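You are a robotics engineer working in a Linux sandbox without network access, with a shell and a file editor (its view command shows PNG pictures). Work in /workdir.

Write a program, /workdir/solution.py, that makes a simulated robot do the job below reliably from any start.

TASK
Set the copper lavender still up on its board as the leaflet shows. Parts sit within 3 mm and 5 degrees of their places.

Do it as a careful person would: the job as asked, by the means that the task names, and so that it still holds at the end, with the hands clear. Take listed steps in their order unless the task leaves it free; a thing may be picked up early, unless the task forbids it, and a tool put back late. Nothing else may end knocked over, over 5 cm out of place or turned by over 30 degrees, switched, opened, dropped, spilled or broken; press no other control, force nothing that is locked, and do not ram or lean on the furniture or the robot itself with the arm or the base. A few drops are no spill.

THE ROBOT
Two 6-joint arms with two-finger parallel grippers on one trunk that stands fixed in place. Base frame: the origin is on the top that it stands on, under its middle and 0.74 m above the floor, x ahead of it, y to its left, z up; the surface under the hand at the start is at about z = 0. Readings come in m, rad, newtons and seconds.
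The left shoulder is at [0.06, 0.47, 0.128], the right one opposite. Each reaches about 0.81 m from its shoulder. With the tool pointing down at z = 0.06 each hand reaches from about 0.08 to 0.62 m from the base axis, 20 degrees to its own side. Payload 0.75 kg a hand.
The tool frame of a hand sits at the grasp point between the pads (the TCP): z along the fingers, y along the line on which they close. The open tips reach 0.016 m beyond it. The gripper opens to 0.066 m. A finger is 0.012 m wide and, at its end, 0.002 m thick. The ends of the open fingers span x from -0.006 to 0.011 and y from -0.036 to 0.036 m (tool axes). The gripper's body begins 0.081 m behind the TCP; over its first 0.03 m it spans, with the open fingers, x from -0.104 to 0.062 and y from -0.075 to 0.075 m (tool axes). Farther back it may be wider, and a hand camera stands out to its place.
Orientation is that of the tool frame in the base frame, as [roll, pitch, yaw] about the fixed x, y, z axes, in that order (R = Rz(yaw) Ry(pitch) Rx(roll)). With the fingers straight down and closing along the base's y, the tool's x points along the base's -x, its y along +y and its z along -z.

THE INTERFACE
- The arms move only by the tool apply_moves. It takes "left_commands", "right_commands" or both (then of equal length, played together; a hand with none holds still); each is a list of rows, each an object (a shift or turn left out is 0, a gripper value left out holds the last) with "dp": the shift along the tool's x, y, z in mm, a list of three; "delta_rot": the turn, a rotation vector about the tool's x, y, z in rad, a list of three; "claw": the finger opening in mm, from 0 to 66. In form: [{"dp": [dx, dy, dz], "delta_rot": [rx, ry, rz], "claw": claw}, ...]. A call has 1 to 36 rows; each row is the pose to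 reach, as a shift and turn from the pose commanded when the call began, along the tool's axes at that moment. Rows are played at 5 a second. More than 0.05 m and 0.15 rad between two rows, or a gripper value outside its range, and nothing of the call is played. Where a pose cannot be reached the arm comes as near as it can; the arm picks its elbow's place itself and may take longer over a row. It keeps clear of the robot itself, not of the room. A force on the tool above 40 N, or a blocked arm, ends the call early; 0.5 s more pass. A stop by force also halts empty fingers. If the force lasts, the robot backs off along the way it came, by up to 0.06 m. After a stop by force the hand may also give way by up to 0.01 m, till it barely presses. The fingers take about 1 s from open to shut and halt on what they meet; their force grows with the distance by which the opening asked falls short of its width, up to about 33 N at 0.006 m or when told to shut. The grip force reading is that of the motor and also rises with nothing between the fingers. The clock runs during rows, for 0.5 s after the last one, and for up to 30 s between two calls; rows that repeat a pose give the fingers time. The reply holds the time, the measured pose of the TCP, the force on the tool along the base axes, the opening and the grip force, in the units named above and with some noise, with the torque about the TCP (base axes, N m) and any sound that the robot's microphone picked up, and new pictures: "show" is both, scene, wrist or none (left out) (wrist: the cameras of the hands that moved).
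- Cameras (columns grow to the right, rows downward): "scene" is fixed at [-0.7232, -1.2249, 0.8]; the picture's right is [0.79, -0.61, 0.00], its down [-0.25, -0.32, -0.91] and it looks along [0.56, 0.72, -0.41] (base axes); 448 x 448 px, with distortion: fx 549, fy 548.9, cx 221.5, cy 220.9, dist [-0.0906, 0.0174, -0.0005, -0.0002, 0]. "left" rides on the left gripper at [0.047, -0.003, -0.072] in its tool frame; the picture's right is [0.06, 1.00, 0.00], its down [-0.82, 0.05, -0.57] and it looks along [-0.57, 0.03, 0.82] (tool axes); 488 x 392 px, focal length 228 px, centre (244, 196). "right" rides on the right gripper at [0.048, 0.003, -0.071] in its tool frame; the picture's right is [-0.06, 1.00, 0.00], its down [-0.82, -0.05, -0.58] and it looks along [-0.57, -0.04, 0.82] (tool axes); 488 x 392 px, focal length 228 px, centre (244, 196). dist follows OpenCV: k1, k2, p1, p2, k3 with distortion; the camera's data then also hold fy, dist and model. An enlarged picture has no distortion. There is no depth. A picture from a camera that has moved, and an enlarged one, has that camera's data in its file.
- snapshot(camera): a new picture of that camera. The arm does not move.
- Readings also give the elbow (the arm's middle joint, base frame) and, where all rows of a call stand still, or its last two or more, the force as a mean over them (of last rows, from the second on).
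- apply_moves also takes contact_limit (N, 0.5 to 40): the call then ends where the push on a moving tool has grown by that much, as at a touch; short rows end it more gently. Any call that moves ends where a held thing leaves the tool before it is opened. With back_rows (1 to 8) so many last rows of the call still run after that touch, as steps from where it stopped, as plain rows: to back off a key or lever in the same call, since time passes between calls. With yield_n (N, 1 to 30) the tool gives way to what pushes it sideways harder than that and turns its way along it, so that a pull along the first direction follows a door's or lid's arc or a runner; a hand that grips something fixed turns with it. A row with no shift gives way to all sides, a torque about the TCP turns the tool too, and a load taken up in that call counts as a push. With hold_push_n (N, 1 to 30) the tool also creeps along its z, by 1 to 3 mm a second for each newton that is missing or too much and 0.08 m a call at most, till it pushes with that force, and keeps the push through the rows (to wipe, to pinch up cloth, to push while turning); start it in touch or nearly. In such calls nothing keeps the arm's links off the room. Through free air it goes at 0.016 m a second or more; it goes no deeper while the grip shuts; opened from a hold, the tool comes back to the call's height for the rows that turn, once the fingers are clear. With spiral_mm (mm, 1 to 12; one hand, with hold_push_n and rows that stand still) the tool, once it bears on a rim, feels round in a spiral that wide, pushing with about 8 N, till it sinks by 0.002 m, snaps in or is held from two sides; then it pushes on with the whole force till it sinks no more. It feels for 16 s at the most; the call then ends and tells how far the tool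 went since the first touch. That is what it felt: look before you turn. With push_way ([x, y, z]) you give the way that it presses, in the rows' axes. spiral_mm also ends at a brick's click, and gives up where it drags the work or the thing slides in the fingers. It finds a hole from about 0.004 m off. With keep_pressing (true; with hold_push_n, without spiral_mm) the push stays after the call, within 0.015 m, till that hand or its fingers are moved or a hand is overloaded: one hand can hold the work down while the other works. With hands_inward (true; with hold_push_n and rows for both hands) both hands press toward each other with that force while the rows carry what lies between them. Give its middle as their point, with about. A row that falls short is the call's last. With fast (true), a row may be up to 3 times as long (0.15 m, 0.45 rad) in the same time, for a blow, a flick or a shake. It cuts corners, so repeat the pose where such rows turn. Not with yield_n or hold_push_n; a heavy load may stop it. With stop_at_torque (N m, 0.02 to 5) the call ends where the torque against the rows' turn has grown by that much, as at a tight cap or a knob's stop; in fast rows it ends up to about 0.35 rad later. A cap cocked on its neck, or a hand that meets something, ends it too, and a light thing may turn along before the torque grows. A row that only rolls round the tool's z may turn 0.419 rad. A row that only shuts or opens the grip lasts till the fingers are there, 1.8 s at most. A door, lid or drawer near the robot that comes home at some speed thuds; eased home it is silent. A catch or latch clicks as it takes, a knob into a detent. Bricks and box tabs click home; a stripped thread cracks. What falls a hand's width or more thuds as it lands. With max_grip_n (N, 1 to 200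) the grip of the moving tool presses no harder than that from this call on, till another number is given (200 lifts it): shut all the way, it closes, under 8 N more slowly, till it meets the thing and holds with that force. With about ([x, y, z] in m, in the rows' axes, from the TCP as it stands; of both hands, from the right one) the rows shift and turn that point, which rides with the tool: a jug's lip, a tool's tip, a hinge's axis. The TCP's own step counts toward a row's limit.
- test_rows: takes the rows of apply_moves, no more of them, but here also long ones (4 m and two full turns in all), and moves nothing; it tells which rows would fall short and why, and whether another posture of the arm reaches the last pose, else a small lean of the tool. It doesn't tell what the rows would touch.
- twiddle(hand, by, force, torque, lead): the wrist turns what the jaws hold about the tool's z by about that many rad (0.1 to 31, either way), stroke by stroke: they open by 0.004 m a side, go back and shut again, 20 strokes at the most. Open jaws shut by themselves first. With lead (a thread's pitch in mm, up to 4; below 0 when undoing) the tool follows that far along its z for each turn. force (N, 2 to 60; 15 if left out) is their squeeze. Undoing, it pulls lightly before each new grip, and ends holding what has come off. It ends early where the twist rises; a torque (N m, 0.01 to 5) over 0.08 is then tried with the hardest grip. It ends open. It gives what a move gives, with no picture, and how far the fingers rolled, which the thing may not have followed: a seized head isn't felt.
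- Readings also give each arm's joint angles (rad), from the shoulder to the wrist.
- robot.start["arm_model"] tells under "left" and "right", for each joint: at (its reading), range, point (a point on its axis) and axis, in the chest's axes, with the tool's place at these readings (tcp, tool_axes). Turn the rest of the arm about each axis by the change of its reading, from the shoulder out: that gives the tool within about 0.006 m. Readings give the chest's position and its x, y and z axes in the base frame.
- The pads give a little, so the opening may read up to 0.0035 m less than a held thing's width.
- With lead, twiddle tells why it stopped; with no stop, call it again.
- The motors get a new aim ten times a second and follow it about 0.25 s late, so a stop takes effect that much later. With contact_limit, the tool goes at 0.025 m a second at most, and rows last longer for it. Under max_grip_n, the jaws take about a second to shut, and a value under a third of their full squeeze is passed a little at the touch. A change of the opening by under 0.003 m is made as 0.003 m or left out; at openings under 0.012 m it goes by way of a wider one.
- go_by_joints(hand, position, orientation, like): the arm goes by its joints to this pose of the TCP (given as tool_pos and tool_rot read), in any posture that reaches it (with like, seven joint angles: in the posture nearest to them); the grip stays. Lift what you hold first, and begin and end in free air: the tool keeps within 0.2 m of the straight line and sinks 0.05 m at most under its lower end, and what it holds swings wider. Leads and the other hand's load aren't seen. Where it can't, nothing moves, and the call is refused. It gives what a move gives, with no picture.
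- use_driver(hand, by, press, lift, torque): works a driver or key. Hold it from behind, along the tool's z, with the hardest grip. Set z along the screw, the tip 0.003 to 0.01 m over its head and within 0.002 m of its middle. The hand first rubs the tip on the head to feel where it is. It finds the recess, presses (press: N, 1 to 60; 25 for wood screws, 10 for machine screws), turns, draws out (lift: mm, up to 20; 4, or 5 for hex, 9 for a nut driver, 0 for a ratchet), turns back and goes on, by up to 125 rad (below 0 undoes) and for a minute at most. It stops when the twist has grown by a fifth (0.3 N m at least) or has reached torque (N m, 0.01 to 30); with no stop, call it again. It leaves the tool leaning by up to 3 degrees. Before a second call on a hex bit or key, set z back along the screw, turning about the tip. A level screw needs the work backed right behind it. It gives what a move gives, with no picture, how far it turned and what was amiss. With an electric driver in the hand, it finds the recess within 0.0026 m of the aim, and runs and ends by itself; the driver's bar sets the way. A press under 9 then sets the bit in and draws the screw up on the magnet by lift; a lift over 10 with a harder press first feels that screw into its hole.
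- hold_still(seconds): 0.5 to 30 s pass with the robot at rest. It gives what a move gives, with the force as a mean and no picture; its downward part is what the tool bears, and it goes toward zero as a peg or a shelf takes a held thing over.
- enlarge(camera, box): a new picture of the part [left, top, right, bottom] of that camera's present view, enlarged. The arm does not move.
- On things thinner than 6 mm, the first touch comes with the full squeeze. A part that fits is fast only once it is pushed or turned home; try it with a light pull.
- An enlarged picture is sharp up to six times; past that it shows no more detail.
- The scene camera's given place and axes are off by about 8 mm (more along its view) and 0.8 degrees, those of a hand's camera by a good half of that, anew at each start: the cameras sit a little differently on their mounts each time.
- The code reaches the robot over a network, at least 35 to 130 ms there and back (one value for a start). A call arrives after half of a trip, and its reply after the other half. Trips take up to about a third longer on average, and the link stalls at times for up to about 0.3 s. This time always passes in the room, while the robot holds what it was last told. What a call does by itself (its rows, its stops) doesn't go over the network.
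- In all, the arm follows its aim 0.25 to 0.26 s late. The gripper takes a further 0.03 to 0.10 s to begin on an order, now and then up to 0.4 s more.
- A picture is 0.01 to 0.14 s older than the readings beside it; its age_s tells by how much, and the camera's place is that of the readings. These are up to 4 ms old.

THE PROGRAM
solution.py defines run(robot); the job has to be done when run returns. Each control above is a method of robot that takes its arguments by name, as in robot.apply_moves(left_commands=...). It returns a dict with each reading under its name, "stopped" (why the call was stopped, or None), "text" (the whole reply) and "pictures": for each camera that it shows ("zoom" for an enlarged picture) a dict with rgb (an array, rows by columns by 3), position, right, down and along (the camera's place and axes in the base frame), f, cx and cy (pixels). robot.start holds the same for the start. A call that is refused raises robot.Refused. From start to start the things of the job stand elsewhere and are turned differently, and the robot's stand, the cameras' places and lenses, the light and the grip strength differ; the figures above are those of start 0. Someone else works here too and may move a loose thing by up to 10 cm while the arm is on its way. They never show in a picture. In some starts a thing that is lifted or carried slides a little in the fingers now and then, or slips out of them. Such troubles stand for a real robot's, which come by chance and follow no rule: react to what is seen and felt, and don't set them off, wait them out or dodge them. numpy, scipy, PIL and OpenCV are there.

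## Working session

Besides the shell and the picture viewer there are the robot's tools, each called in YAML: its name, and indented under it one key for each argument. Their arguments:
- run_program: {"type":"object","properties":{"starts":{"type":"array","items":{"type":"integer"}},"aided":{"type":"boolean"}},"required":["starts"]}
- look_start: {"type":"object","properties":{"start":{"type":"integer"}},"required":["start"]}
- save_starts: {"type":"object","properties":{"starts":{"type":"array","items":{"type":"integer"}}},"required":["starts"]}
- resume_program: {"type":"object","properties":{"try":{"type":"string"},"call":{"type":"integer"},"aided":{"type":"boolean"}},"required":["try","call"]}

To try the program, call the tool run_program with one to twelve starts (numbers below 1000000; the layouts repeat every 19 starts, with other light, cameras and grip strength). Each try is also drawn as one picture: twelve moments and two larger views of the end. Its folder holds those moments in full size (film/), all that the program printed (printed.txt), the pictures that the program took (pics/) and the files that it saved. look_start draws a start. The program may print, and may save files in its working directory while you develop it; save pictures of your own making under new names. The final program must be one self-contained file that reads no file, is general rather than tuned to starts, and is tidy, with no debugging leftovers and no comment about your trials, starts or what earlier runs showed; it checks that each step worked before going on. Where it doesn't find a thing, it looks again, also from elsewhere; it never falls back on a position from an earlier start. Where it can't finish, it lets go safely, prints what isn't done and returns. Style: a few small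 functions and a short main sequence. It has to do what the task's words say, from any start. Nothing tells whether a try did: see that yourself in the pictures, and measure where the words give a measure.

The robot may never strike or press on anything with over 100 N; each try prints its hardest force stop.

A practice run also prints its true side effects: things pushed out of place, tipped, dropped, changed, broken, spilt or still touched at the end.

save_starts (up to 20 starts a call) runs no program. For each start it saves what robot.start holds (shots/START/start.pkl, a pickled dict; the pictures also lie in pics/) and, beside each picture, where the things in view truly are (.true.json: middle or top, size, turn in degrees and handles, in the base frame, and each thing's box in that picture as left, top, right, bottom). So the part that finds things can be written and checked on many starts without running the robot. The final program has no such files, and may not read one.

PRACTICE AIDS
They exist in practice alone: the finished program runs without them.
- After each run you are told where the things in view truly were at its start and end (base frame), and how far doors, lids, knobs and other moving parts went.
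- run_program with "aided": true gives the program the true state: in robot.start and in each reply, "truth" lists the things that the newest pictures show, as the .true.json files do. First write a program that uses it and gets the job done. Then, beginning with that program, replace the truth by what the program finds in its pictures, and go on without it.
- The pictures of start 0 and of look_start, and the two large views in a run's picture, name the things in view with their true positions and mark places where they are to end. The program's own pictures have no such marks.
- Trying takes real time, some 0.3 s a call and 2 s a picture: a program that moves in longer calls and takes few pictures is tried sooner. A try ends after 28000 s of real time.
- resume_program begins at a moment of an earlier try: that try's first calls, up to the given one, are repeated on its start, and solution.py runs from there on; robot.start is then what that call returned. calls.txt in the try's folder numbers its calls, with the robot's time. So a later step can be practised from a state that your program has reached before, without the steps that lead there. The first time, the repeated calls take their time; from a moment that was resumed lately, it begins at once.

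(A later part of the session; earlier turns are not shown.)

```bash
cd /workdir && cat src/e_plan.py src/f_find.py
```

```text
# ------------------------------------------------------------------------------ keeping clear
# Obstacles are upright cylinders: x, y, radius, bottom, top.

FIXTURES = [(0, 0, 1e4, -1e3, 0), (0, 0, 45, 0, 40), (0, 0, 25, 0, 900),
            *((60, y, radius, 0, high) for y in (-470, 470) for radius, high in ((105, 25), (65, 170)))]
UNSEEN = [(0, 0, 1e4, 0, 140), (900, 0, 340, 0, 270)]
BULK = dict(
    board=[*((x, y, 38, 0, 19) for x in range(-132, 133, 44) for y in (-30, 30)), (STAND_X, 0, 41, 0, 74)],
    burner=[(0, 0, 22, 0, 31)], ring=[(0, 0, 40, 0, 48)], boiler=[(0, 0, 46, 0, 42), (0, 0, 29, 0, 64)],
    column=[(0, 0, 29, 0, 50)], sieve=[(0, 0, 24, 0, 19), (0, 0, 6, 0, 34)], head=[(0, 0, 33, 0, 38), (0, 0, 10, 0, 62)],
    flask=[(0, 0, 21, 0, 28), (0, 0, 11, 0, 39)], cooler=[(0, 0, 35, 0, 70), (0, 0, 9, 0, 93), (50, 0, 8, 0, 15), (68, 0, 8, 0, 12)],
    pipe=[(-70, 0, 9, 79, 134), (70, 0, 9, 19, 80), *((x, 0, 9, 94 - .42 * x, 114 - .42 * x) for x in range(-50, 60, 20))],
    holder=[*((x, 0, 36, 0, 10) for x in (-70, -25, 25, 70)), (-70, 0, 14, 0, 89), (70, 0, 14, 0, 29)],
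    leaflet=[(x + 25, y, 25, 0, min(2 * x + 50, 270)) for x in range(0, 150, 24) for y in range(-200, 201, 25)])


def bulk(name, pose):
    """A thing as obstacles; where it is not upright, each of its cylinders becomes three."""
    x, y, radius, low, high = np.array(BULK[name], float).T
    count, rows = 1 if pose[2, 2] > .95 else 3, []
    half = (high - low) / count / 2 * abs(pose[2, 2]) + radius * norm(pose[2, :2])
    for share in (np.arange(count) + .5) / count:
        places = carry(pose, np.c_[x, y, low + share * (high - low)])
        rows.append(np.c_[places[:, :2], radius, places[:, 2] - half, places[:, 2] + half])
    return np.vstack(rows)


def load_balls(name):
    """Small balls round the lower and upper rims of a part's bulk."""
    return np.vstack([np.c_[circle(radius - 3, z, 8) + [x, y, 0], [3] * 8]
                      for x, y, radius, low, high in BULK[name] for z in (low + 3, high - 3)])


def gaps(balls, posts):
    """For each pose's balls, the smallest distance to an obstacle."""
    low, high = balls[..., :2].min((0, 1)) - 110, balls[..., :2].max((0, 1)) + 110
    posts = posts[((posts[:, :2] + posts[:, 2:3] > low) & (posts[:, :2] - posts[:, 2:3] < high)).all(1)]
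    x, y, z, radius = np.float32(np.moveaxis(balls, -1, 0)[..., None])
    posts = np.float32(posts)
    aside = np.sqrt((x - posts[:, 0]) ** 2 + (y - posts[:, 1]) ** 2) - posts[:, 2]
    above = np.maximum(posts[:, 3] - z, z - posts[:, 4])
    apart = np.sqrt(np.maximum(aside, 0) ** 2 + np.maximum(above, 0) ** 2) + np.minimum(np.maximum(aside, above), 0)
    return (apart - radius).min((1, 2), initial=60)


def obstacles(world, arm=None, without=()):
    """All that stands about; given an arm, the other arm too."""
    posts = [FIXTURES] + [UNSEEN] * (world.things['leaflet'].pose is None)
    posts += [bulk(name, thing.place()) for name, thing in world.things.items()
              if thing.pose is not None and name not in without and not (arm and thing.hand is arm)]
    if arm:
        other = world.other(arm)
        x, y, z, radius = other.balls(other.tool()[None], other.opening)[0].T
        posts.append(np.c_[x, y, radius, z - radius, z + radius])
    return np.vstack(posts)


def travel(world, arm, goal):
    """Takes the hand, and what it holds, to a pose by a way that keeps clear of everything."""
    posts, start, end = obstacles(world, arm), arm.unpack(arm.tool()), arm.unpack(goal)
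    held = [thing for thing in world.things.values() if thing.hand is arm]

    def room(poses):
        balls = [arm.balls(poses, arm.opening)]
        for thing in held:
            local = load_balls(thing.name)
            balls.append(np.dstack([carry(poses @ thing.pose, local[:, :3]), np.tile(local[:, 3], (len(poses), 1))]))
        return gaps(np.hstack(balls), posts)

    ends = pack(np.array([start, end]))
    end_room, least_slack = room(ends), min(0, *arm.slack(ends)) - .04
    for corners in routes(start, end, bool(held)) if end_room[1] > 5 else ():
        poses = arm.line(corners, 20)
        away = norm(poses[:, None, :3, 3] - ends[:, :3, 3], axis=2)
        needed = np.minimum((end_room - 2 + .25 * away).min(1), 20)
        if arm.slack(poses).min() >= least_slack and (room(poses) >= needed).all():
            arm.trim[:] = 0
            return arm.steer(arm.readings_for(arm.line(corners, 22 if held else 32)), learn=True)
    raise Trouble(f'the {arm.side} hand has no clear way')


def routes(start, end, loaded):
    """Ways from one pose to another, as lists of corners: short ones first, with a load low ones."""
    def over(corner, height):
        return np.r_[corner[:2], max(height, corner[2]), corner[3:]]

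    def effort(corners):
        places = np.array(corners)[:, :3]
        return norm(np.diff(places, axis=0), axis=1) @ (1 + loaded * ((places[1:, 2] + places[:-1, 2]) / 2 - low) / 40)

    low, high = sorted([start[2], end[2]])
    ways = [[start, end]] + [[start, over(start, high + up), over(end, high + up), end] for up in range(0, 150, 15)]
        height = low + (high - low + 140) * RANDOM.random() ** 3
        shares = np.sort(RANDOM.random(2))[:, None]
        turns = np.sort(RANDOM.random(2))[:, None] if tries % 2 else shares
        first, second = start + (end - start) * np.c_[shares, shares, 0 * shares, turns, turns, turns]
        for corner in (first, second):
            corner[:3] = *corner[:2] + RANDOM.normal(size=2) * (20 + tries / 5), height
        ways.append([start, over(start, height), over(first, start[2]), first, second, over(second, end[2]), over(end, height), end])
    return sorted(ways, key=effort)


def post_of(arm, x, y, z, yaw, tilt):
    """A tool pose given for the left arm, in degrees, and mirrored for the right one."""
    return frame(x, y * arm.sign, z, np.radians(yaw) * arm.sign, np.radians(tilt)) @ DOWN


def park(world, arm):
    """Takes an empty hand out of the way and opens it."""
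    post = post_of(arm, 300, 430, 290, -10, 0)
    if norm((arm.tool() - post)[:3, 3]) > 25:
        travel(world, arm, post)
    if arm.opening < 60:
        arm.grip(66)


def lookouts(world, arm, targets, radius, avoid, rises):
    """Tool poses from which the hand's camera sees rims of this radius past its fingers, the best first."""
    bearing, rise, far, off = np.array(list(itertools.product(
        np.radians(range(0, 360, 12)), np.radians(rises), (230, 290, 360), (0, .45)))).T
    way = np.c_[np.cos(bearing) * np.cos(rise), np.sin(bearing) * np.cos(rise), -np.sin(rise)]
    eyes = targets.mean(0) - way * far[:, None]
    poses = pack(np.c_[eyes, bearing, .96 - rise + off, 0 * rise]) @ inv(LENS)
    usable = arm.slack(poses) > .03
    if not usable.any():
        return []
    poses, eyes, way, rise, far = (column[usable] for column in (poses, eyes, way, rise, far))
    posts = obstacles(world, arm)
    cost = (np.maximum(60 - gaps(arm.balls(poses, 66), posts), 0) / 12) ** 4 + far / 200 + (rise / .6) ** 2
    for target, aside in itertools.product(targets, (-radius, 0, radius)):
        ends = target + aside * unit(np.cross(way, [0, 0, 1]))
        rays = ends[:, None] + unit(eyes - ends)[:, None] * np.arange(radius + 25, 220, 14)[:, None]
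        x, y, z = unit(carry(inv(poses @ LENS), ends[:, None])[:, 0]).T
        cost += 2 * ((gaps(np.dstack([rays, 0 * rays[..., 0]]), posts) < 4) | (x < -.36 * z) & (abs(y) > .22) | (x > 0))
    for eye in avoid:
        cost += 4 * (way @ unit(targets.mean(0) - eye)) ** 2
    return poses[np.argsort(cost)[:6]]


def look_out(world, arm, targets, radius, avoid=(), rises=(20, 30, 40, 52)):
    """Takes a free hand to where its camera sees the targets, across other eyes' lines of sight."""
    for pose in lookouts(world, arm, np.array(targets), radius, avoid, rises):
        with contextlib.suppress(Trouble):
            travel(world, arm, pose)
            return world.look(arm)
    raise Trouble(f'the {arm.side} camera has no clear view')


# ------------------------------------------------------------------------------------- finding

BOARD_POSTS = [(230, 70, 300, 0, 0), (300, 210, 290, -80, 5), (240, 110, 230, -15, 0), (290, 270, 240, -65, 22),
               (410, 160, 270, -130, 8)]
SIDE_POSTS = [(330, 420, 370, -150, -25), (230, 370, 300, -120, -20), (370, 330, 330, 20, -5), (440, 490, 320, -15, -5)]
CELL = 5
GRID = np.stack(np.meshgrid(np.arange(-100, 801, CELL), np.arange(-650, 651, CELL), indexing='ij'), -1)
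LEVELS = np.array([4, 14, 24, 34, 44, 58, 72, 86, 100, 114, 128])
OUTLINES = dict(cooler=[(35, 0), (35, 64)], boiler=[(36, 0), (46, 22), (42, 36), (28, 49), (28, 64)],
                column=[(28, 0), (28, 50)], head=[(24, 0), (32, 18), (28, 31), (9, 45)], ring=[(40, 0), (40, 48)],
                burner=[(22, 0), (22, 15), (8, 25)], sieve=[(23, 10), (22, 20)], flask=[(21, 0), (21, 20), (10, 31), (10, 39)])
COLOURS = dict(board='yellow', leaflet='white', pipe='copper', cooler='copper', boiler='copper', column='copper',
               head='copper', ring='black', burner='yellow', sieve='purple', flask='blue')


def on_grid(view, image, z):
    """What the picture shows of each grid cell at a height."""
    pixels = view.pixels(carry(inv(view.camera()), np.dstack([GRID, np.full(GRID.shape[:2], z)])))
    return cv2.remap(image, np.float32(pixels), None, cv2.INTER_LINEAR)


def colour_maps(view):
    """Which pixels have which colour, judged against the colour of the table."""
    tones, clear = np.log(np.float32(cv2.GaussianBlur(view.rgb, (0, 0), .7)) + 8), view.clear
    table = (on_grid(view, clear, 0) > 0) & (abs(GRID - [350, 0]) < [300, 550]).all(2)
    red, green, blue = np.moveaxis(tones - np.median(on_grid(view, tones, 0)[table], 0), 2, 0)
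    warm, deep = red - green, green - blue
    black = (np.maximum(red, blue) < -.85) & (deep < .7)
    copper = (warm > .4 - .27 * np.exp(-1.8 * np.maximum(deep, 0))) & (deep > -.2) & ((red > -.85) | (warm > .45))
    maps = dict(copper=copper, black=black & ~copper, yellow=(deep > .22) & ~copper & ~black,
                purple=(deep < -.42) & (warm > -.12), blue=(warm < -.24) & (deep < -.22),
                white=(deep < -.11) & (abs(warm + .12) < .12) & (blue > .1))
    return {name: np.float32(mask * clear) for name, mask in {**maps, 'seen': 1}.items()}


def colour_space(views):
    """For each colour, the share of the views that show it in each cell of the space over the table."""
    sums = {}
    for view in views:
        maps = colour_maps(view)
        image = np.dstack(list(maps.values()))
        nearness = (400 / np.maximum(norm(GRID - view.camera()[:2, 3], axis=2), 400)) ** 4
        cells = np.array([np.dstack([on_grid(view, image[..., k:k + 4].copy(), z) for k in (0, 4)]) for z in LEVELS])
        for k, name in enumerate(maps):
            sums[name] = sums.get(name, 0) + cells[..., k] * np.float32(nearness)
    return {name: (cells / (sums['seen'] + .1)) ** 2 for name, cells in sums.items()}


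def rests(name):
    """The poses in which a thing can lie on a level top, with its middle over the origin; upright first."""
    if name not in OUTLINES:
        return [np.eye(4)] + [frame(0, side * MIDDLES['pipe'], 7.5, lean=side * np.pi / 2) for side in (-1, 1)]
    radii, heights = np.array(OUTLINES[name]).T
    return [frame(MIDDLES[name] * np.sin(tilt), 0, max(radii * np.sin(tilt) - heights * np.cos(tilt)), tilt=tilt)
            for tilt in np.radians([0, 90, 65, 120])]


@functools.cache
def template(name, rest):
    """Points where a thing's colour should show and, in a second list, points just beyond it."""
    box = np.array(list(itertools.product(np.arange(-234, 236, 4.), np.arange(-234, 236, 4.), LEVELS)))
    local = carry(inv(rests(name)[rest]), box)
    x, y, z = local.T
    if name == 'board':
        beyond = np.where(z == BOARD_TOP, np.maximum(abs(x) - 160, abs(y) - 60), np.inf)
    elif name == 'leaflet':
        beyond = np.where((z == LEVELS[0]) & (x < 30), np.maximum(-x, abs(y) - 210), np.inf)
    elif name == 'pipe':
        beyond = np.full(len(box), np.inf)
        beyond[abs(y) < 24] = norm(local[abs(y) < 24, None] - chop(np.array(PIPE_LINE), 3)[0], axis=2).min(1) - 5
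    else:
        radii, heights = np.array(OUTLINES[name]).T
        beyond = np.hypot(x, y) - np.interp(z, heights, radii, left=-20, right=-20)
    return box[(beyond < 0) & (beyond > (-7 if name in ('ring', 'column') else -99))], box[(beyond > 4) & (beyond < 18)]


def peaks(space, name, yaws, allowed=1, rest=0):
    """Level poses in which a thing's colour shows best, one after the other."""
    inside, outside = template(name, rest)
    points = np.vstack([inside, outside])
    weights = np.r_[np.full(len(inside), 1 / len(inside)), np.full(len(outside), -1 / len(outside))]
    half = int(norm(points[:, :2], axis=1).max() / CELL) + 1
    scores = []
    for yaw in np.radians(yaws):
        cells = np.int32(np.round(carry(frame(yaw=yaw), points)[:, :2] / CELL)) + half
        kernels = np.zeros((len(LEVELS), 2 * half + 1, 2 * half + 1), np.float32)
        np.add.at(kernels, (np.searchsorted(LEVELS, points[:, 2]), *cells.T), weights)
        scores.append(sum(cv2.filter2D(level, -1, kernel, borderType=cv2.BORDER_CONSTANT)
                          for level, kernel in zip(space[COLOURS[name]], kernels) if kernel.any()))
    scores = np.array(scores) * allowed
    while scores.max() > .08:
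        turn, *cell = np.unravel_index(scores.argmax(), scores.shape)
        yield frame(*GRID[tuple(cell)], 0, np.radians(yaws[turn]))
        scores *= norm(GRID - GRID[tuple(cell)], axis=2) > 35


def sight_fingers(world, view):
    """Finds out from the edges of its own fingers how a camera sits on the hand."""
    fingers = world.things['fingers']
    corners = [finger(view.hands[0][2], side) for side in (-1, 1)]
    fingers.pieces = [Tube(one[pair]) for one in corners for pair in ([0, 1], [2, 3], [1, 4])]
    now, view.arm.q = view.arm.q, view.q
    world.put(fingers, np.eye(4), hand=view.arm)
    world.loosen(fingers, [.1] * 3 + [.001] * 3)
    share = world.fit([view], [fingers], .85, masked=False, tries=100)
    fingers.pose, fingers.hand, view.arm.q = None, None, now
    return share >= .85


def calibrate(world, views):
    """Finds the board and, from it and the fingers, the errors of both arms and cameras."""
    board = world.things['board']
    for first in views:
        world.forget()
        if not all(any(sight_fingers(world, view) for view in views if view.arm is arm) for arm in world.arms):
            raise Trouble('a camera does not show its fingers')
        guess = next(peaks(colour_space([first]), 'board', range(0, 180, 3)), frame())
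        shares = []
        for yaw in (0, np.pi):
            world.put(board, guess @ frame(yaw=yaw), [6, 6, 0, 0, 0, .04])
            shares.append(world.fit([first], [board], needed=2))
        world.put(board, guess @ frame(yaw=np.pi * np.argmax(shares)), [100, 100, 0, 0, 0, .3])
        left = [first] + [view for view in views if view is not first]
        for _ in range(2):
            left = [view for view in left if world.fit([view], [board], .75, tries=200) < .75]
        if all(sum(view.arm is arm for view in left) <= 1 for arm in world.arms):
            return
    raise Trouble('the board was not found')


def free_cells(world, without):
    """The grid cells in which no other thing stands."""
    free = np.ones(GRID.shape[:2], np.uint8)
    for x, y, radius, low, _ in obstacles(world, without=without):
        if 0 <= low + 1 < 30 and radius < 200:
            cv2.circle(free, np.int32(((x, y) - GRID[0, 0]) / CELL + .5)[::-1].tolist(), int((radius + 14) / CELL), 0, -1)
    return free


def on_board(world, place, margin=0):
    return (abs(carry(inv(world.things['board'].pose), place[None])[0, :2]) < np.array([160, 60]) + margin).all()


def showing(views, place, count=3):
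    """The nearest views that show a place."""
    def shows(view):
        column, row = np.int32(view.pixels(carry(inv(view.camera()), place[None]))[0])
        clear = view.clear
        return 5 < row < len(clear) - 5 and 5 < column < clear.shape[1] - 5 and clear[row, column]
    return [view for view in sorted(views, key=lambda view: norm(view.camera()[:3, 3] - place)) if shows(view)][:count]


def turn_to_spout(views, pose):
    """Turns the cooler's pose to where a thin piece of copper sticks out."""
    poses = np.array([pose @ frame(yaw=yaw) for yaw in np.radians(range(0, 360, 3))])
    probes = carry(poses, np.array([(x, y, 9) for y in (-11, 0, 11) for x in range(42, 70, 3)]))
    scores = np.zeros(len(poses))
    for view in showing(views, pose[:3, 3] + [0, 0, 20], 5):
        pixels = np.float32(view.pixels(carry(inv(view.camera()), probes)))
        left, on, right = np.split(cv2.remap(colour_maps(view)['copper'], pixels, None, cv2.INTER_LINEAR), 3, 1)
        scores += (on * (1 - left) * (1 - right)).sum(1)
    return poses[np.argmax(scores + np.roll(scores, 1) + np.roll(scores, -1))]


def standing_guesses(world, views, space, name):
    """Where a part may stand upright on the table, and how far off that may be."""
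    free = free_cells(world, ('holder',) * (name == 'pipe'))
    for pose in itertools.islice(peaks(space, name, range(0, 360, 5) if name == 'pipe' else [0], free), 5):
        yield turn_to_spout(views, pose) if name == 'cooler' else pose, [5, 5, .2, .002, .002, .07]


def fallen_guesses(world, views, space, name, last):
    """Where a part may have come to rest: upright near where it was, or on its side."""
    def landed(pose):
        pose = raised(pose, BOARD_TOP * on_board(world, pose[:3, 3]))
        return turn_to_spout(views, pose) if name == 'cooler' else pose

    wide, free, poses = [7, 7, 3, .12, .12, .15], free_cells(world, ('board', 'holder')), rests(name)
    if last is not None:
        yield last, [5, 5, 8, .12, .12, .1]
        for x, y in itertools.product(range(-45, 46, 15), repeat=2) if name != 'pipe' else ():
            yield landed(frame(*last[:2, 3] + [x, y])), wide
    if name == 'pipe':
        for rest in (1, 2):
            for pose in itertools.islice(peaks(space, name, range(0, 360, 5), free, rest), 3):
                yield landed(pose) @ poses[rest], wide
        return
    for pose in itertools.islice(peaks(space, name, range(0, 360, 30), free, 1), 2):
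        yield landed(pose), wide
        for rest, yaw in itertools.product(poses[1:], np.radians(range(0, 360, 24))):
            yield landed(pose) @ frame(yaw=yaw) @ rest, wide


def locate(world, views, name, guesses):
    """Tries guesses at a part's pose against the edges in the views and keeps the best, if it is good."""
    thing, board, trials = world.things[name], world.things['board'], [(0, 0)]
    for pose, sigmas in guesses:
        world.put(thing, pose, sigmas, base=board)
        near = showing(views, thing.middle())
        if near:
            trials.append((world.fit(near, [thing], needed=2, tries=120), len(trials), pose, sigmas, near))
        thing.pose = None
        if max(trials)[0] > .87:
            break
    share, _, *best = max(trials)
    if share > .7:
        world.put(thing, *best[:2], base=board)
        if world.fit(best[2], [thing], .76, tries=120) < .76:
            thing.pose = None
    if name == 'pipe' and thing.pose is not None and abs(thing.pose[2, 3]) < 4 and thing.pose[2, 2] > .99:
        world.put(world.things['holder'], thing.pose)
    return thing.pose is not None


def survey(world, posts):
    """Pictures of the table from each post, by both hands."""
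    views = []
    for arm in world.arms:
        park(world, world.other(arm))
        for pose in (post_of(arm, *post) for post in posts):
            while gaps(arm.balls(pose[None], 66), obstacles(world))[0] < 25 and pose[2, 3] < 350:
                pose = raised(pose, 15)
            with contextlib.suppress(Trouble):
                travel(world, arm, pose)
                views.append(world.look(arm))
    return views


def find_all(world):
    """Looks the table over; the leaflet stands beyond the board."""
    views = survey(world, BOARD_POSTS + SIDE_POSTS)
    calibrate(world, [view for k, view in enumerate(views) if k % (len(views) // 2) < len(BOARD_POSTS)])
    space, beyond = colour_space(views), GRID[..., 0] > world.things['board'].pose[0, 3] + 60
    world.things['leaflet'].pose = next(peaks(space, 'leaflet', range(-30, 31, 2), beyond), None)
    if world.things['leaflet'].pose is None:
        raise Trouble('the leaflet was not found')
    for name in ('pipe', 'boiler', 'cooler', 'column', 'head', 'ring', 'burner', 'sieve', 'flask'):
        locate(world, views, name, standing_guesses(world, views, space, name))


def look_round(world, place):
    """Pictures of a place from high up and from three sides."""
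    arm, views = world.arms[int(place[1] < 0)], []
    for hand in (world.other(arm), arm):
        park(world, hand)
    for _ in range(3):
        views.append(look_out(world, arm, [place], 60, [view.camera()[:3, 3] for view in views], (48, 60, 72)))
    return views


def search(world, thing):
    """Looks for a part round where it was last, then all over the table, then closely at each likely place."""
    def found(views):
        space = colour_space(views)
        return locate(world, views, name, itertools.chain(standing_guesses(world, views, space, name),
                                                          fallen_guesses(world, views, space, name, last)))

    name, last, thing.pose = thing.name, thing.pose, None
    if last is not None and found(look_round(world, np.r_[last[:2, 3], max(last[2, 3] - 10, 20)])):
        return
    views = survey(world, BOARD_POSTS + SIDE_POSTS)
    likely = peaks(colour_space(views), name, range(0, 360, 15), free_cells(world, ('holder',)), int(name == 'pipe'))
    if not (found(views) or any(found(look_round(world, pose[:3, 3] + [0, 0, 20])) for pose in itertools.islice(likely, 3))):
        raise Trouble(f'the {name} was not found')
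```

```bash
cd /workdir && cat src/g_grasp.py src/h_hand.py
```

```text
# ------------------------------------------------------------------------------ choosing poses
# In the leaflet's order. tips: how high over the part's foot the finger tips hold it; width: what
# lies between them; base and seat: what it goes on, and where; depth: how far it sinks in there;
# covers: the parts that can't be taken away once it is on.

Part = collections.namedtuple('Part', 'tips width base seat depth covers')
PARTS = dict(
    burner=Part(8, 44, 'board', frame(STOVE_X, 0, BOARD_TOP), 4, []),
    ring=Part(28, 3, 'board', frame(STOVE_X, 0, BOARD_TOP), 6, ['burner']),
    boiler=Part(51, 56.6, 'ring', frame(z=39.2), 8.8, ['ring']),
    column=Part(34, 57, 'boiler', frame(z=56), 8, ['boiler']),
    sieve=Part(21.5, 11.8, 'column', frame(z=10), 40, ['column', 'boiler']),
    head=Part(47, 18, 'column', frame(z=42), 8, ['column', 'sieve']),
    flask=Part(9, 42, 'board', frame(FLASK_X, 0, BOARD_TOP), 5, []),
    cooler=Part(73, 18, 'board', frame(STAND_X, 0, 62), 11, ['flask']),
    pipe=Part(104, 12, 'cooler', None, 10, ['head', 'cooler']))
KEYED = ('cooler', 'pipe')
PAD = frame(PAD_X, 0, TIP_Z - 4)
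IMPOSSIBLE = 100
Plan = collections.namedtuple('Plan', 'cost arm grasp turn')


def seat_of(world, name):
    """Where a part belongs, going by what it rests on; its play is used to keep the stack straight."""
    if name == 'pipe':
        high, low = (world.things[end].pose @ [0, 0, z, 1] for end, z in (('head', 62), ('cooler', 92)))
        return frame(*(high + low)[:3] / 2 - PIPE_ENDS.mean(0), np.arctan2(*(low - high)[1::-1]))
    part = PARTS[name]
    seat = world.things[part.base].pose @ part.seat
    off_axis = (world.things['board'].pose @ frame(STOVE_X) - seat)[:2, 3] * (part.base != 'board')
    return frame(*unit(off_axis) * min(norm(off_axis), .6)) @ seat


@functools.cache
def grasps(name):
    """Tool poses in the part's frame. Each row is one way to hold it, turned round its axis."""
    tips, turns = PARTS[name].tips, range(0, 360, 10)
    if name == 'pipe':
        tube, turns = frame(z=tips, tilt=-.396), [0]
        holds = [tube @ frame(along, lean=np.radians(roll)) @ frame(yaw=flip, tilt=np.radians(tilt))
                 @ frame(z=-11 if abs(roll) < 50 else -2) for along in (-30, 0, 30) for flip in (0, np.pi)
                 for roll in (-90, -75, -40, -20, 0, 20, 40, 75, 90) for tilt in range(-55, 76, 6)]
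    else:
        holds = [frame(0, aside, tips + 4 * np.cos(tilt) + 5 * abs(np.sin(tilt)), tilt=tilt)
                 for tilt in np.radians(range(-50, 66, 5)) for aside in ((-38.5, 38.5) if name == 'ring' else (0,))]
    return np.array([frame(yaw=yaw) for yaw in np.radians(turns)]) @ np.array(holds)[:, None] @ DOWN @ inv(PAD)


def awkward(world, arm, name, pose, opening, rise):
    """How awkward each grasp on a part at this pose is, the ways back and up from it included."""
    tools = (pose @ grasps(name)).reshape(-1, 4, 4)
    posts = obstacles(world, without=[name] + PARTS[name].covers * int(pose[2, 3] > 5 and name != 'cooler'))
    cost = np.zeros(len(tools))
    for poses in (tools, raised(tools, rise), backed(tools, 50)):
        slack = arm.slack(poses)
        cost += (np.maximum(.2 - slack, 0) / .12) ** 2 + IMPOSSIBLE * (slack < 0) + .013 * arm.solve(poses)[:, 5] ** 2
        left = cost < IMPOSSIBLE
        if left.any():
            fingers = arm.balls(poses[left], opening)
            gap = np.minimum(gaps(fingers, posts[posts[:, 4] > 20]), gaps(arm.balls(poses[left]), posts))
            cost[left] += (np.maximum(22 - gap, 0) / 10) ** 2 + IMPOSSIBLE * ((gap < 3) | (fingers[..., 2].min(1) < 3))
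    return cost.reshape(grasps(name).shape[:2])


def plan_move(world, name, start, goal, keyed):
    """The best hand and grasp to take a part from one pose to another, and how it is turned there."""
    part, ways, plans = PARTS[name], grasps(name), []
    slant = 8 * (1 + ways[..., 2, 2]) + (name == 'pipe') * (abs(ways[..., 1, 3]) + abs((ways @ PAD)[..., 0, 3])) / 12
    for arm in world.arms:
        fetch = awkward(world, arm, name, start, min(part.width + 24, 66), 30)
        leave = awkward(world, arm, name, goal, part.width + 10, part.depth + 30)
        costs = fetch + slant + (leave if keyed else leave.min(1, keepdims=True))
        way, first = np.unravel_index(costs.argmin(), costs.shape)
        last = first if keyed else leave[way].argmin()
        plans.append(Plan(costs.min(), arm, ways[way, first], ways[way, last] @ inv(ways[way, first])))
    return min(plans, key=lambda plan: plan.cost)


def free_spots(world, thing):
    """Places on the table with room for a part and the fingers, the nearest first."""
    spots = np.array(list(itertools.product(range(130, 520, 40), range(-400, 401, 40), [30], [0])))
    posts = obstacles(world, without=[thing.name])
    room = gaps(spots[:, None] + [0, 0, 0, 80 if thing.name == 'cooler' else 50], posts[posts[:, 4] > 5])
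    spots = spots[room > 15, :2]
    return [frame(*spot) for spot in spots[np.argsort(norm(spots - thing.middle()[:2], axis=1))]]


def plan_stopover(world, thing, goal):
    """A place on the table where a part can be stood up and gripped anew, and the plan to get it there."""
    options = []
    for spot in free_spots(world, thing):
        plan = plan_move(world, thing.name, thing.pose, spot, keyed=False)
        if plan.cost < IMPOSSIBLE:
            onward = plan_move(world, thing.name, spot, goal, keyed=False).cost
            options.append((plan.cost + onward + norm((spot - thing.pose)[:2, 3]) / 100, len(options), spot, plan))
        if len(options) >= 8 and min(options)[0] < 40:
            break
    if not options or min(options)[0] >= IMPOSSIBLE:
        raise Trouble(f'the {thing.name} cannot be gripped where it is')
    return min(options)[2:]


# ------------------------------------------------------------------------------------ handling

SLIDE = np.array([2.5, .5, 4, .02, .05, .03])
SETTLE = np.array([1, 1, 1.5, .02, .02, .03])


def seated(thing, goal, within):
    """Whether a part is at its goal, and less than this far above it."""
    pose = thing.place()
    error = between(goal, pose @ frame(yaw=0 if thing.name in KEYED else heading(inv(pose) @ goal)))
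    return norm(error[:2]) < 2.7 and abs(error[2]) < within and norm(error[3:]) < .06


def unload(world, arm):
    """A change of load bends the arm a little differently."""
    world.loosen(arm, [0, .001, .001, .001, .002, .001])


def pick(world, thing, arm, grasp):
    """Closes in on a part by sight, grips it and lifts it clear."""
    part, opening = PARTS[thing.name], min(PARTS[thing.name].width + 24, 66)
    park(world, world.other(arm))
    travel(world, arm, backed(thing.pose @ grasp, 50))
    arm.grip(opening)
    world.unsettle(thing, [3, 3, 0, 0, 0, .05])
    for back, within in ((20, 2), (0, 1), (0, 1.4)):
        if world.fit([world.look(arm)], [thing], .65, tries=100) < .65:
            arm.glide(backed(arm.tool(), 50))
            raise Trouble(f'the {thing.name} is not where it was')
        goal = backed(thing.pose @ grasp, back)
        if norm((arm.tool() - goal)[:3, 3] * [1, 1, .35]) > within:
            arm.reach(goal, PAD, within)
    arm.grip(0)
    if not max(part.width - 4.5, 1) < arm.opening < part.width + 2:
        let_go(world, arm, opening, 50)
        raise Trouble(f'the fingers did not close on the {thing.name}')
    lift = 30 if thing.middle()[2] < 50 else part.depth + 22
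    world.put(thing, inv(grasp), hand=arm)
    unload(world, arm)
    arm.glide(raised(arm.tool(), lift))


def let_go(world, arm, opening, distance):
    """Stops pressing, opens the fingers and draws them straight back."""
    arm.steer([arm.q])
    for thing in world.things.values():
        if thing.hand is arm:
            world.put(thing, thing.place(), SETTLE)
    arm.grip(opening)
    unload(world, arm)
    arm.glide(backed(arm.tool(), distance))


def orient(world, views):
    """Finds out where the cameras are, from the board and what has been set up on it."""
    standing = [world.things[name] for name in ('board', *world.done) if name != 'sieve']
    for sigma in (0, .003, .008):
        for view in views:
            world.loosen(view.arm, [sigma] * 6)
        if world.fit(views, standing, .58, tries=32 + int(2e4 * sigma)) >= .58:
            return
    raise Trouble('what stands on the board is not as it was')


def feet(name, pose):
    """The places at which a part meets its seat."""
    return carry(pose, PIPE_ENDS if name == 'pipe' else np.array([[0, 0, PARTS[name].depth + 5]]))


def watch(world, thing, arm, goal):
    """Measures a part and what it goes on, by the hand's own camera and by the other one."""
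    places = (feet(thing.name, goal) + feet(thing.name, thing.place())) / 2
    views = [world.look(arm)] + [world.look(world.other(arm), place, 140 - 40 * (thing.name == 'pipe')) for place in places]
    orient(world, views)
    for doubt, needed in ((1, .8), (3, .62)):
        if thing.hand:
            world.loosen(thing, doubt * SLIDE, inv(thing.pose) @ PAD)
        else:
            world.unsettle(thing, (doubt - 1) * SETTLE)
        if world.fit(views, [thing], needed, tries=100 * doubt) >= needed:
            return
    raise Trouble(f'the {thing.name} is not where it should be')


def lower(world, thing, goal_of):
    """Lowers a part into its seat; on the rim, it edges toward the middle. Tells whether it went in."""
    arm, depth, free = thing.hand, PARTS[thing.name].depth, thing.hand.lag()
    for _ in range(3):
        for _ in range(4):
            *way, above = (thing.place() - goal_of())[:3, 3]
            if above < 1:
                break
            on_rim = abs(above - depth) < 2
            down = 1 if on_rim else above + 2 if above < depth else above - depth + min(depth + 2, 7)
            arm.push([*-unit(way) * np.clip(norm(way), .8, 1.5) * on_rim, -down * (arm.lag() - free < 12)])
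        if (thing.place() - goal_of())[2, 3] > depth - 20:
            watch(world, thing, arm, goal_of())
        if seated(thing, goal_of(), min(depth - 1.3, 3.5)):
            return True
    return False


def place(world, thing, goal_of):
    """Brings the held part over its seat, lines it up by sight and lowers it in."""
    arm, part, eyes = thing.hand, PARTS[thing.name], []

    def tool_for(height):
        goal = goal_of()
        turn = 0 if thing.name in KEYED else heading(inv(goal) @ thing.place())
        return raised(goal @ frame(yaw=turn), part.depth + height) @ inv(thing.pose)

    travel(world, arm, raised(goal_of() @ inv(thing.pose), part.depth + 30))
    for attempt in range(4):
        if attempt % 2 == 0:
            view = look_out(world, world.other(arm), feet(thing.name, goal_of()), min(part.width + 5, 28),
                            [(arm.tool() @ LENS)[:3, 3], *eyes])
            eyes.append(view.camera()[:3, 3])
            world.loosen(view.arm, [.002] * 6)
            orient(world, [view])
            watch(world, thing, arm, goal_of())
        arm.reach(tool_for(10), thing.pose, 2)
        watch(world, thing, arm, goal_of())
        arm.reach(tool_for(5), thing.pose, .7)
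        if lower(world, thing, goal_of):
            return let_go(world, arm, part.width + 12, part.depth + 35)
        arm.glide(tool_for(20))
    raise Trouble(f'the {thing.name} does not go into its seat')


def set_down(world, thing, spots):
    """Stands the held part on the first of these places that the hand can get to."""
    arm = thing.hand
    for spot in spots:
        with contextlib.suppress(Trouble):
            travel(world, arm, raised(spot @ inv(thing.pose), 35))
            break
    else:
        raise Trouble(f'the {thing.name} cannot be put down')
    arm.glide(raised(arm.tool(), -12))
    free = arm.lag()
    while arm.lag() - free < 10 and thing.place()[2, 3] > -8:
        arm.push([0, 0, -5])
    let_go(world, arm, PARTS[thing.name].width + 16, 50)


def free_hands(world):
    """Puts down what the hands still hold, and takes them up and away."""
    for thing in world.things.values():
        arm = thing.hand
        if arm and arm.opening < 1.2:
            world.put(thing, thing.place())
        elif arm:
            arm.glide(raised(arm.tool(), 25))
            turns = [frame(yaw=heading(thing.place()) + turn) for turn in (0, 1, -1)]
            spots = [spot @ turn for spot in free_spots(world, thing) for turn in turns]
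            set_down(world, thing, [world.things['holder'].pose] if thing.name == 'pipe' else spots)
    for arm in world.arms:
        park(world, arm)


# ------------------------------------------------------------------------------------- the job

def confirm(world, thing):
    """Counts a part as done if it has been measured in its seat."""
    goal = seat_of(world, thing.name)
    if seated(thing, goal, 3.5 if thing.name == 'sieve' else 1.7):
        level = frame(*thing.pose[:2, 3], goal[2, 3], heading(thing.pose))
        world.put(thing, level, [.2, .2, .2, .002, .002, .01], base=world.things['board'])
        world.done.append(thing.name)
    return thing.name in world.done


def inspect(world):
    """Looks again at the topmost parts of what has been set up, and lower down if they are amiss."""
    covered = set()
    for name in world.done[::-1]:
        if name not in covered:
            world.done.remove(name)
            if world.things[name].pose is not None:
                search(world, world.things[name])
            if not confirm(world, world.things[name]):
                continue
        covered.update(PARTS[name].covers)
    world.done.sort(key=list(PARTS).index)


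def next_part(world):
    """The first part that is not done, unless a later one has to be cleared off the board."""
    todo = [world.things[name] for name in PARTS if name not in world.done]
    strays = [thing for thing in todo[1:] if thing.pose is not None and on_board(world, thing.middle())]
    return [*strays[::-1], *todo][0], bool(strays)


def move_part(world, thing, aside):
    """Puts a part into its seat; if it is in the way or can't go there in one grip, stands it on the table."""
    name = thing.name
    goal = world.things['board'].pose @ frame(z=100) if aside else seat_of(world, name)
    plan = plan_move(world, name, thing.pose, goal, name in KEYED)
    if aside or plan.cost >= IMPOSSIBLE:
        spot, plan = plan_stopover(world, thing, goal)
        pick(world, thing, plan.arm, plan.grasp)
        set_down(world, thing, [spot @ plan.turn])
        return search(world, thing)
    pick(world, thing, plan.arm, plan.grasp)
    place(world, thing, lambda: seat_of(world, name) @ plan.turn)
    watch(world, thing, plan.arm, seat_of(world, name))
    if not confirm(world, thing):
        print(f'the {name} is not seated yet')


def assemble(world):
    """Fits part after part. After a mishap it frees the hands and finds out how things stand."""
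    troubled = None
    for _ in range(len(PARTS) + 12):
        if len(world.done) == len(PARTS):
            return
        thing, aside = next_part(world)
        try:
            if troubled or thing.pose is None:
                free_hands(world)
                near_board = troubled and troubled.pose is not None and on_board(world, troubled.middle(), 90)
                search(world, troubled or thing)
                troubled = None
                if near_board:
                    inspect(world)
            else:
                move_part(world, thing, aside)
        except Trouble as trouble:
            print(trouble)
            troubled = thing


def run(robot):
    world = Belief(robot)
    for job in (find_all, assemble, free_hands):
        try:
            job(world)
        except (Trouble, robot.Refused) as trouble:
            print(trouble)
    missing = [name for name in PARTS if name not in world.done]
    print('not set up: ' + ', '.join(missing) if missing else 'the still is set up')
```

```bash
cd /workdir && cat dev/log.py dev/rec.py dev/rp.py dev/t4.py dev/t6.py dev/ov.py dev/u1.py dev/u2.py dev/seq.py
```

```text
# ---- development only: log and overlays
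import os as _os, pickle as _pk2
np.set_printoptions(precision=2, suppress=True, linewidth=200)
_os.makedirs('ov', exist_ok=True)
_logf = open('log.txt', 'w', buffering=1)
_S = dict(n=0, world=None, quiet=False, rec=None)
def _L(*a):
    print(len(_S['rec'].log) if _S['rec'] else '', *a, file=_logf)
def _overlay(W, v):
    m = v.clear; im = v.rgb[:, :, ::-1].copy(); im[(m > 0) & (cv2.erode(m, np.ones((3, 3))) == 0)] = (0, 255, 0)
    sc = 1.5; im = cv2.resize(im, None, fx=sc, fy=sc, interpolation=cv2.INTER_CUBIC)
    for t in W.things.values():
        if t.pose is None or not t.pieces: continue
        for u in (v.pixels(carry(inv(v.camera()), W.visible(v, t, m)[:, :3])) + .5) * sc - .5:
            if abs(u).max() < 5000: cv2.circle(im, (int(u[0] * 16), int(u[1] * 16)), 16, (255, 255, 0), -1, cv2.LINE_AA, 4)
    return im
_fit = Belief.fit
def _fit2(self, views, things, needed=.5, **k):
    _S['world'] = self
    before = [t.place().copy() for t in things]; rel = [t.pose.copy() for t in things]
    s = _fit(self, views, things, needed, **k)
    if not _S['quiet'] and needed < 2 and (things[0].name != 'board' or s < .75):
        t = things[-1]; d = between(rel[-1], t.pose)
        _L('  fit', ','.join(t.name for t in things), round(s, 2), 'at', t.place()[:3, 3], 'd', d[:3], np.degrees(d[3:]).round(1))
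        if 1:
            _S['n'] += 1
            cv2.imwrite(f"ov/{len(_S['rec'].log):03d}_{t.name}.jpg", np.hstack([cv2.resize(_overlay(self, v), (732, 588)) for v in views]))
    if not _S['quiet'] and needed < 2 and s >= needed and things[0].name != 'board':
        _S.setdefault('sets', []).append((len(_S['rec'].log), things[0].name, [(v.n, v.camera(), np.packbits(v.clear), v.clear.shape) for v in views], {n: t.place() for n, t in self.things.items() if t.pose is not None}, list(self.done), bool(things[0].hand)))
    return s
_vi = View.__init__
def _vi2(self, *a): _vi(self, *a); self.n = len(_S['rec'].log) if _S['rec'] else 0
View.__init__ = _vi2
Belief.fit = _fit2
_misfit = misfit
def misfit(name, pose, goal):
    r = _misfit(name, pose, goal); k = len(_S['rec'].log), round(r[0], 3)
    if k == _S.get('k'): return r
    _S['k'] = k; _L('  misfit', name, np.array([r[0], r[1], np.degrees(r[2])]), (pose - goal)[:2, 3]); return r
_reach = Arm.reach
def _reach2(arm, goal, point, *a, **k):
    n = len(_S['rec'].log); errs = []; g = arm.glide
    def gl(*p, **kk): g(*p, **kk); errs.append((arm.tool() @ point - goal @ point)[:3, 3].round(1))
    arm.glide = gl
    try: _reach(arm, goal, point, *a, **k)
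    finally: del arm.glide
    e = between(goal @ point, arm.tool() @ point)
    _L('  reach', len(_S['rec'].log) - n, *errs, 'turn', np.degrees(e[3:]).round(1))
Arm.reach = _reach2
def _wrap(name):
    f = globals()[name]
    def g(*a, **k):
        q = _S['quiet']
        if name == 'find_all': _S['quiet'] = True
        if not q: _L(name, *[getattr(x, 'name', getattr(x, 'side', x if isinstance(x, str) else '')) for x in a])
        try: r = f(*a, **k)
        except Trouble as e:
            _L('  !!', name, repr(e)); raise
        finally: _S['quiet'] = q
        if name == 'plan_move': _L('  plan', round(r[0], 1), r[1].side, 'tilt', round(np.degrees(np.arccos(np.clip(-r[2][2, 2], -1, 1)))))
        if name == 'look_out': _L('  post', a[1].unpack(a[1].tool()) * [1, 1, 1, 57.3, 57.3, 57.3])
        if name == 'pick': _L('  width', round(a[2].opening, 1))
        if name == 'find_all':
            for t in a[0].things.values(): _L('  ', t.name, None if t.pose is None else (t.pose[:3, 3], round(np.degrees(heading(t.pose)))))
        return r
    globals()[name] = g
for _n in ('find_all', 'search', 'plan_move', 'pick', 'place', 'look_out', 'let_go', 'check_seated'): _wrap(_n)
_play = Arm.play
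def _play2(self, *a, **k):
    try: _play(self, *a, **k)
    except Trouble: _L('  STOP', self.reply['stopped'], self.tool()[:3, 3], [t.place()[:3, 3] for t in _S['world'].things.values() if t.hand is self]); raise
Arm.play = _play2


# ---- development only: records every call
import pickle as _pk, time as _time, traceback as _tb
class _Rec:
    def __init__(s, robot):
        s.r, s.start, s.Refused, s.log = robot, robot.start, robot.Refused, []; s.true = {}
    def __getattr__(s, name):
        def call(**kw):
            out = getattr(s.r, name)(**kw)
            s.log.append((name, kw, out))
            tr = out.get('truth') or []
            for t in (tr['things'] if isinstance(tr, dict) else tr):
                n = t['name'].split()[-1]; c = np.array(t['centre']) * 1000; old = s.true.get(n); s.true[n] = c
                W = _S['world']
                if old is not None and norm(c - old) > 2.5 and not (W and n in W.things and W.things[n].hand): _L('  TRUTH', n, old, '->', c, t.get('yaw'), {k: v for k, v in t.items() if k not in ('name', 'centre', 'yaw', 'box', 'size', 'handles')})
            return out
        return call
_run = run
def run(robot):
    rec = _Rec(robot); _S['rec'] = rec; t = _time.time()
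    try:
        _run(rec)
    except Exception:
        print(_tb.format_exc()[-260:]); _L(_tb.format_exc())
    finally:
        _pk.dump({'start': robot.start, 'log': rec.log, 'sets': _S.get('sets')}, open('rec.pkl', 'wb'))
        print('real s', round(_time.time() - t), 'cpu', round(_time.process_time()), 'calls', len(rec.log))
import sys,pickle,json,glob,time; sys.path.insert(0,'/workdir/dev')
import sol
from sol import *
np.set_printoptions(precision=2,suppress=True,linewidth=200)
class Fake:
    def __init__(s,d): s.start=d['start']
    def snapshot(s,**k): return s.out
    enlarge=snapshot
def rdir(k): return sorted(glob.glob(f'/workdir/runs/*_start{k}/rec.pkl'))[-1] if isinstance(k,int) else k
def replay(k):
    d=pickle.load(open(rdir(k),'rb')); r=Fake(d); W=Belief(r)
    def gen():
        for n,kw,o in d['log']:
            if n=='apply_moves':
                for a in W.arms:
                    if a.side+'_commands' in kw: a.read(o)
            elif n=='snapshot':
                r.out=o; yield W.look(W.arms[kw['camera']=='right'])
    return W,gen()
def truth(k):
    T=json.load(open(f'/workdir/shots/{k%19}/pics/000_scene.true.json'))['things']
    for c in('left','right'): T+=json.load(open(f'/workdir/shots/{k%19}/pics/000_{c}.true.json'))['things']
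    o={}
    for t in T:
        n=t['name'].split()[-1]; P=frame(t['centre'][0]*1000,t['centre'][1]*1000,0,np.radians(t['yaw']))
        o[n]=P@frame(-20.5) if n=='cooler' else P
    return o
def overlay(W,v,things=None,sc=2,masked=True):
    m=v.clear; im=v.rgb[:,:,::-1].copy(); im[(m>0)&(cv2.erode(m,np.ones((3,3)))==0)]=(0,255,0)
    im=cv2.resize(im,None,fx=sc,fy=sc,interpolation=cv2.INTER_CUBIC)
    for t in things or W.things.values():
        if t.pose is None or not t.pieces: continue
        rows=W.visible(v,t,m if masked else None)
        for u in (v.pixels(carry(inv(v.camera()),rows[:,:3]))+.5)*sc-.5:
            if abs(u).max()<5000: cv2.circle(im,(int(u[0]*16),int(u[1]*16)),int(8+4*sc),(255,255,0),-1,cv2.LINE_AA,4)
    return im
def sheet(ims,n,name='a'):
    ims=list(ims)
    while len(ims)%n: ims.append(ims[0]*0)
    cv2.imwrite(f'/workdir/view/{name}.png',np.vstack([np.hstack(ims[i:i+n]) for i in range(0,len(ims),n)]))
STARTS=[19,20,21,22,23,24,25,27,30,32]
from rp import *
for k in STARTS:
    W,g=replay(k); V=list(g); V=V[:1]+V[2:11]+V[12:]; t=time.process_time()
    sol.survey=lambda w,p:V
    find_all(W); T=truth(k); P=W.things['leaflet'].pose
    print(k,'leaf',((P@frame(96))[:2,3]-T['leaflet'][:2,3]).round() if 'leaflet' in T else P[:2,3],round(np.degrees(heading(P))),end=' ')
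    for n in ['pipe','boiler','cooler','column','head','ring','burner','sieve','flask']:
        p=W.things[n].pose
        if p is None: print(n,'MISSING',end=' '); continue
        print((p[:2,3]-T[n][:2,3]).round().astype(int),*([round(np.degrees(wrap(heading(p)-heading(T[n]))))] if n in('pipe','cooler') else []),end=' ')
    print(round(time.process_time()-t))
    pickle.dump((W,V),open(f'dev/w{k}.pkl','wb'))
# planner on the true layouts
from rp import *
B=dict()
W,V=pickle.load(open('dev/w19.pkl','rb'))
import sys
for k in STARTS:
    W,V=pickle.load(open(f'dev/w{k}.pkl','rb')); T=truth(k); t=time.process_time()
    if W.things['burner'].pose is None: W.things['burner'].pose=T['burner']
    print(k,end=' ')
    for n in PARTS:
        goal=seat_of(W,n); c,arm,g,turn=plan_move(W,n,goal,W.arms)
        a=arm.unpack(W.things[n].pose@g); b=arm.unpack(goal@turn@g)
        print(f'{n[:4]} {c:.1f}{arm.side[0]} t{np.degrees(a[4]):.0f} {np.degrees(a[3]):.0f}>{np.degrees(b[3]):.0f}',end=' | ')
        W.things[n].pose=goal@turn
    print(round(time.process_time()-t))
import sys,cv2,glob,numpy as np
# ov.py scale RUN:call ...
s=float(sys.argv[1]); ims=[]
for a in sys.argv[2:]:
    d,n=a.split(':'); fs=glob.glob(f'/workdir/runs/{d}/ov/{int(n):03d}_*'); import os; ims.append(cv2.imread(max(fs,key=os.path.getmtime)))
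w=max(i.shape[1] for i in ims); o=np.vstack([cv2.copyMakeBorder(i,0,0,0,w-i.shape[1],0) for i in ims])
cv2.imwrite('/workdir/view/a.png',cv2.resize(o,None,fx=s,fy=s,interpolation=cv2.INTER_AREA))
from rp import *
import sys
d=pickle.load(open(f'/workdir/runs/{sys.argv[1]}/rec.pkl','rb')); W=Belief(Fake(d))
lo,hi=int(sys.argv[2]),int(sys.argv[3])
for i,(n,kw,o) in enumerate(d['log']):
    if n=='apply_moves':
        for a in W.arms:
            if a.side+'_commands' in kw:
                rows=kw[a.side+'_commands']
                aims=[a.aim@step(np.r_[r['dp'],r['delta_rot']]) for r in rows]
                q0=a.q; a.read(o); a.aim=a.reading if o['stopped'] else aims[-1]
                if lo<=i+1<=hi:
                    qa=a.solve(np.array(aims))
                    print(i+1,a.side[0],len(rows),'aim',a.aim[:3,3].round(1),'read',a.reading[:3,3].round(1),'lag',((a.q-qa[-1])*1000).round(1),'dq_aim',((qa[-1]-qa[max(-6,-len(qa))])*1000).round(0),'Fz',np.round(o[a.side+'_force'],1)[2])
# montage of the wide pictures of a run, with call numbers
from rp import *
import sys
d=pickle.load(open(f'/workdir/runs/{sys.argv[1]}/rec.pkl','rb')); want=[int(x) for x in sys.argv[3:]]; ims=[]; sc=float(sys.argv[2])
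for i,(n,kw,o) in enumerate(d['log']):
    if n in('snapshot','enlarge') and (i+1 in want or (want[0]<0 and -want[0]<=i+1<=want[1] and n=='snapshot')):
        im=cv2.resize(list(o['pictures'].values())[0]['rgb'][:,:,::-1].copy(),(int(488*sc),int(392*sc)),interpolation=cv2.INTER_AREA); cv2.putText(im,f"{i+1} {kw['camera']}",(5,18),0,.6,(0,255,255),2); ims.append(im)
sheet(ims,min(len(ims),int(1500/488/sc)))
# all views of a recorded run, with the arms' state at each
from rp import *
import copy,itertools
def views_of(path):
    d=pickle.load(open(f'/workdir/runs/{path}/rec.pkl','rb')); W=Belief(Fake(d)); V={}
    for i,(n,kw,o) in enumerate(d['log']):
        if n=='apply_moves':
            for a in W.arms:
                if a.side+'_commands' in kw: a.read(o)
        elif n in('snapshot','enlarge'):
            a=W.arms[kw['camera']=='right']; V[i+1]=View(list(o['pictures'].values())[0],a,W.other(a))
    return W,V
def at(W,v):
    for h,q,o in v.hands: h.q=q; h.opening=o
def surveyed(path):
    W,V=views_of(path); S=list(V.values())[:18]; sol.survey=lambda w,p:S; at(W,S[-1]); find_all(W); return W,V
```

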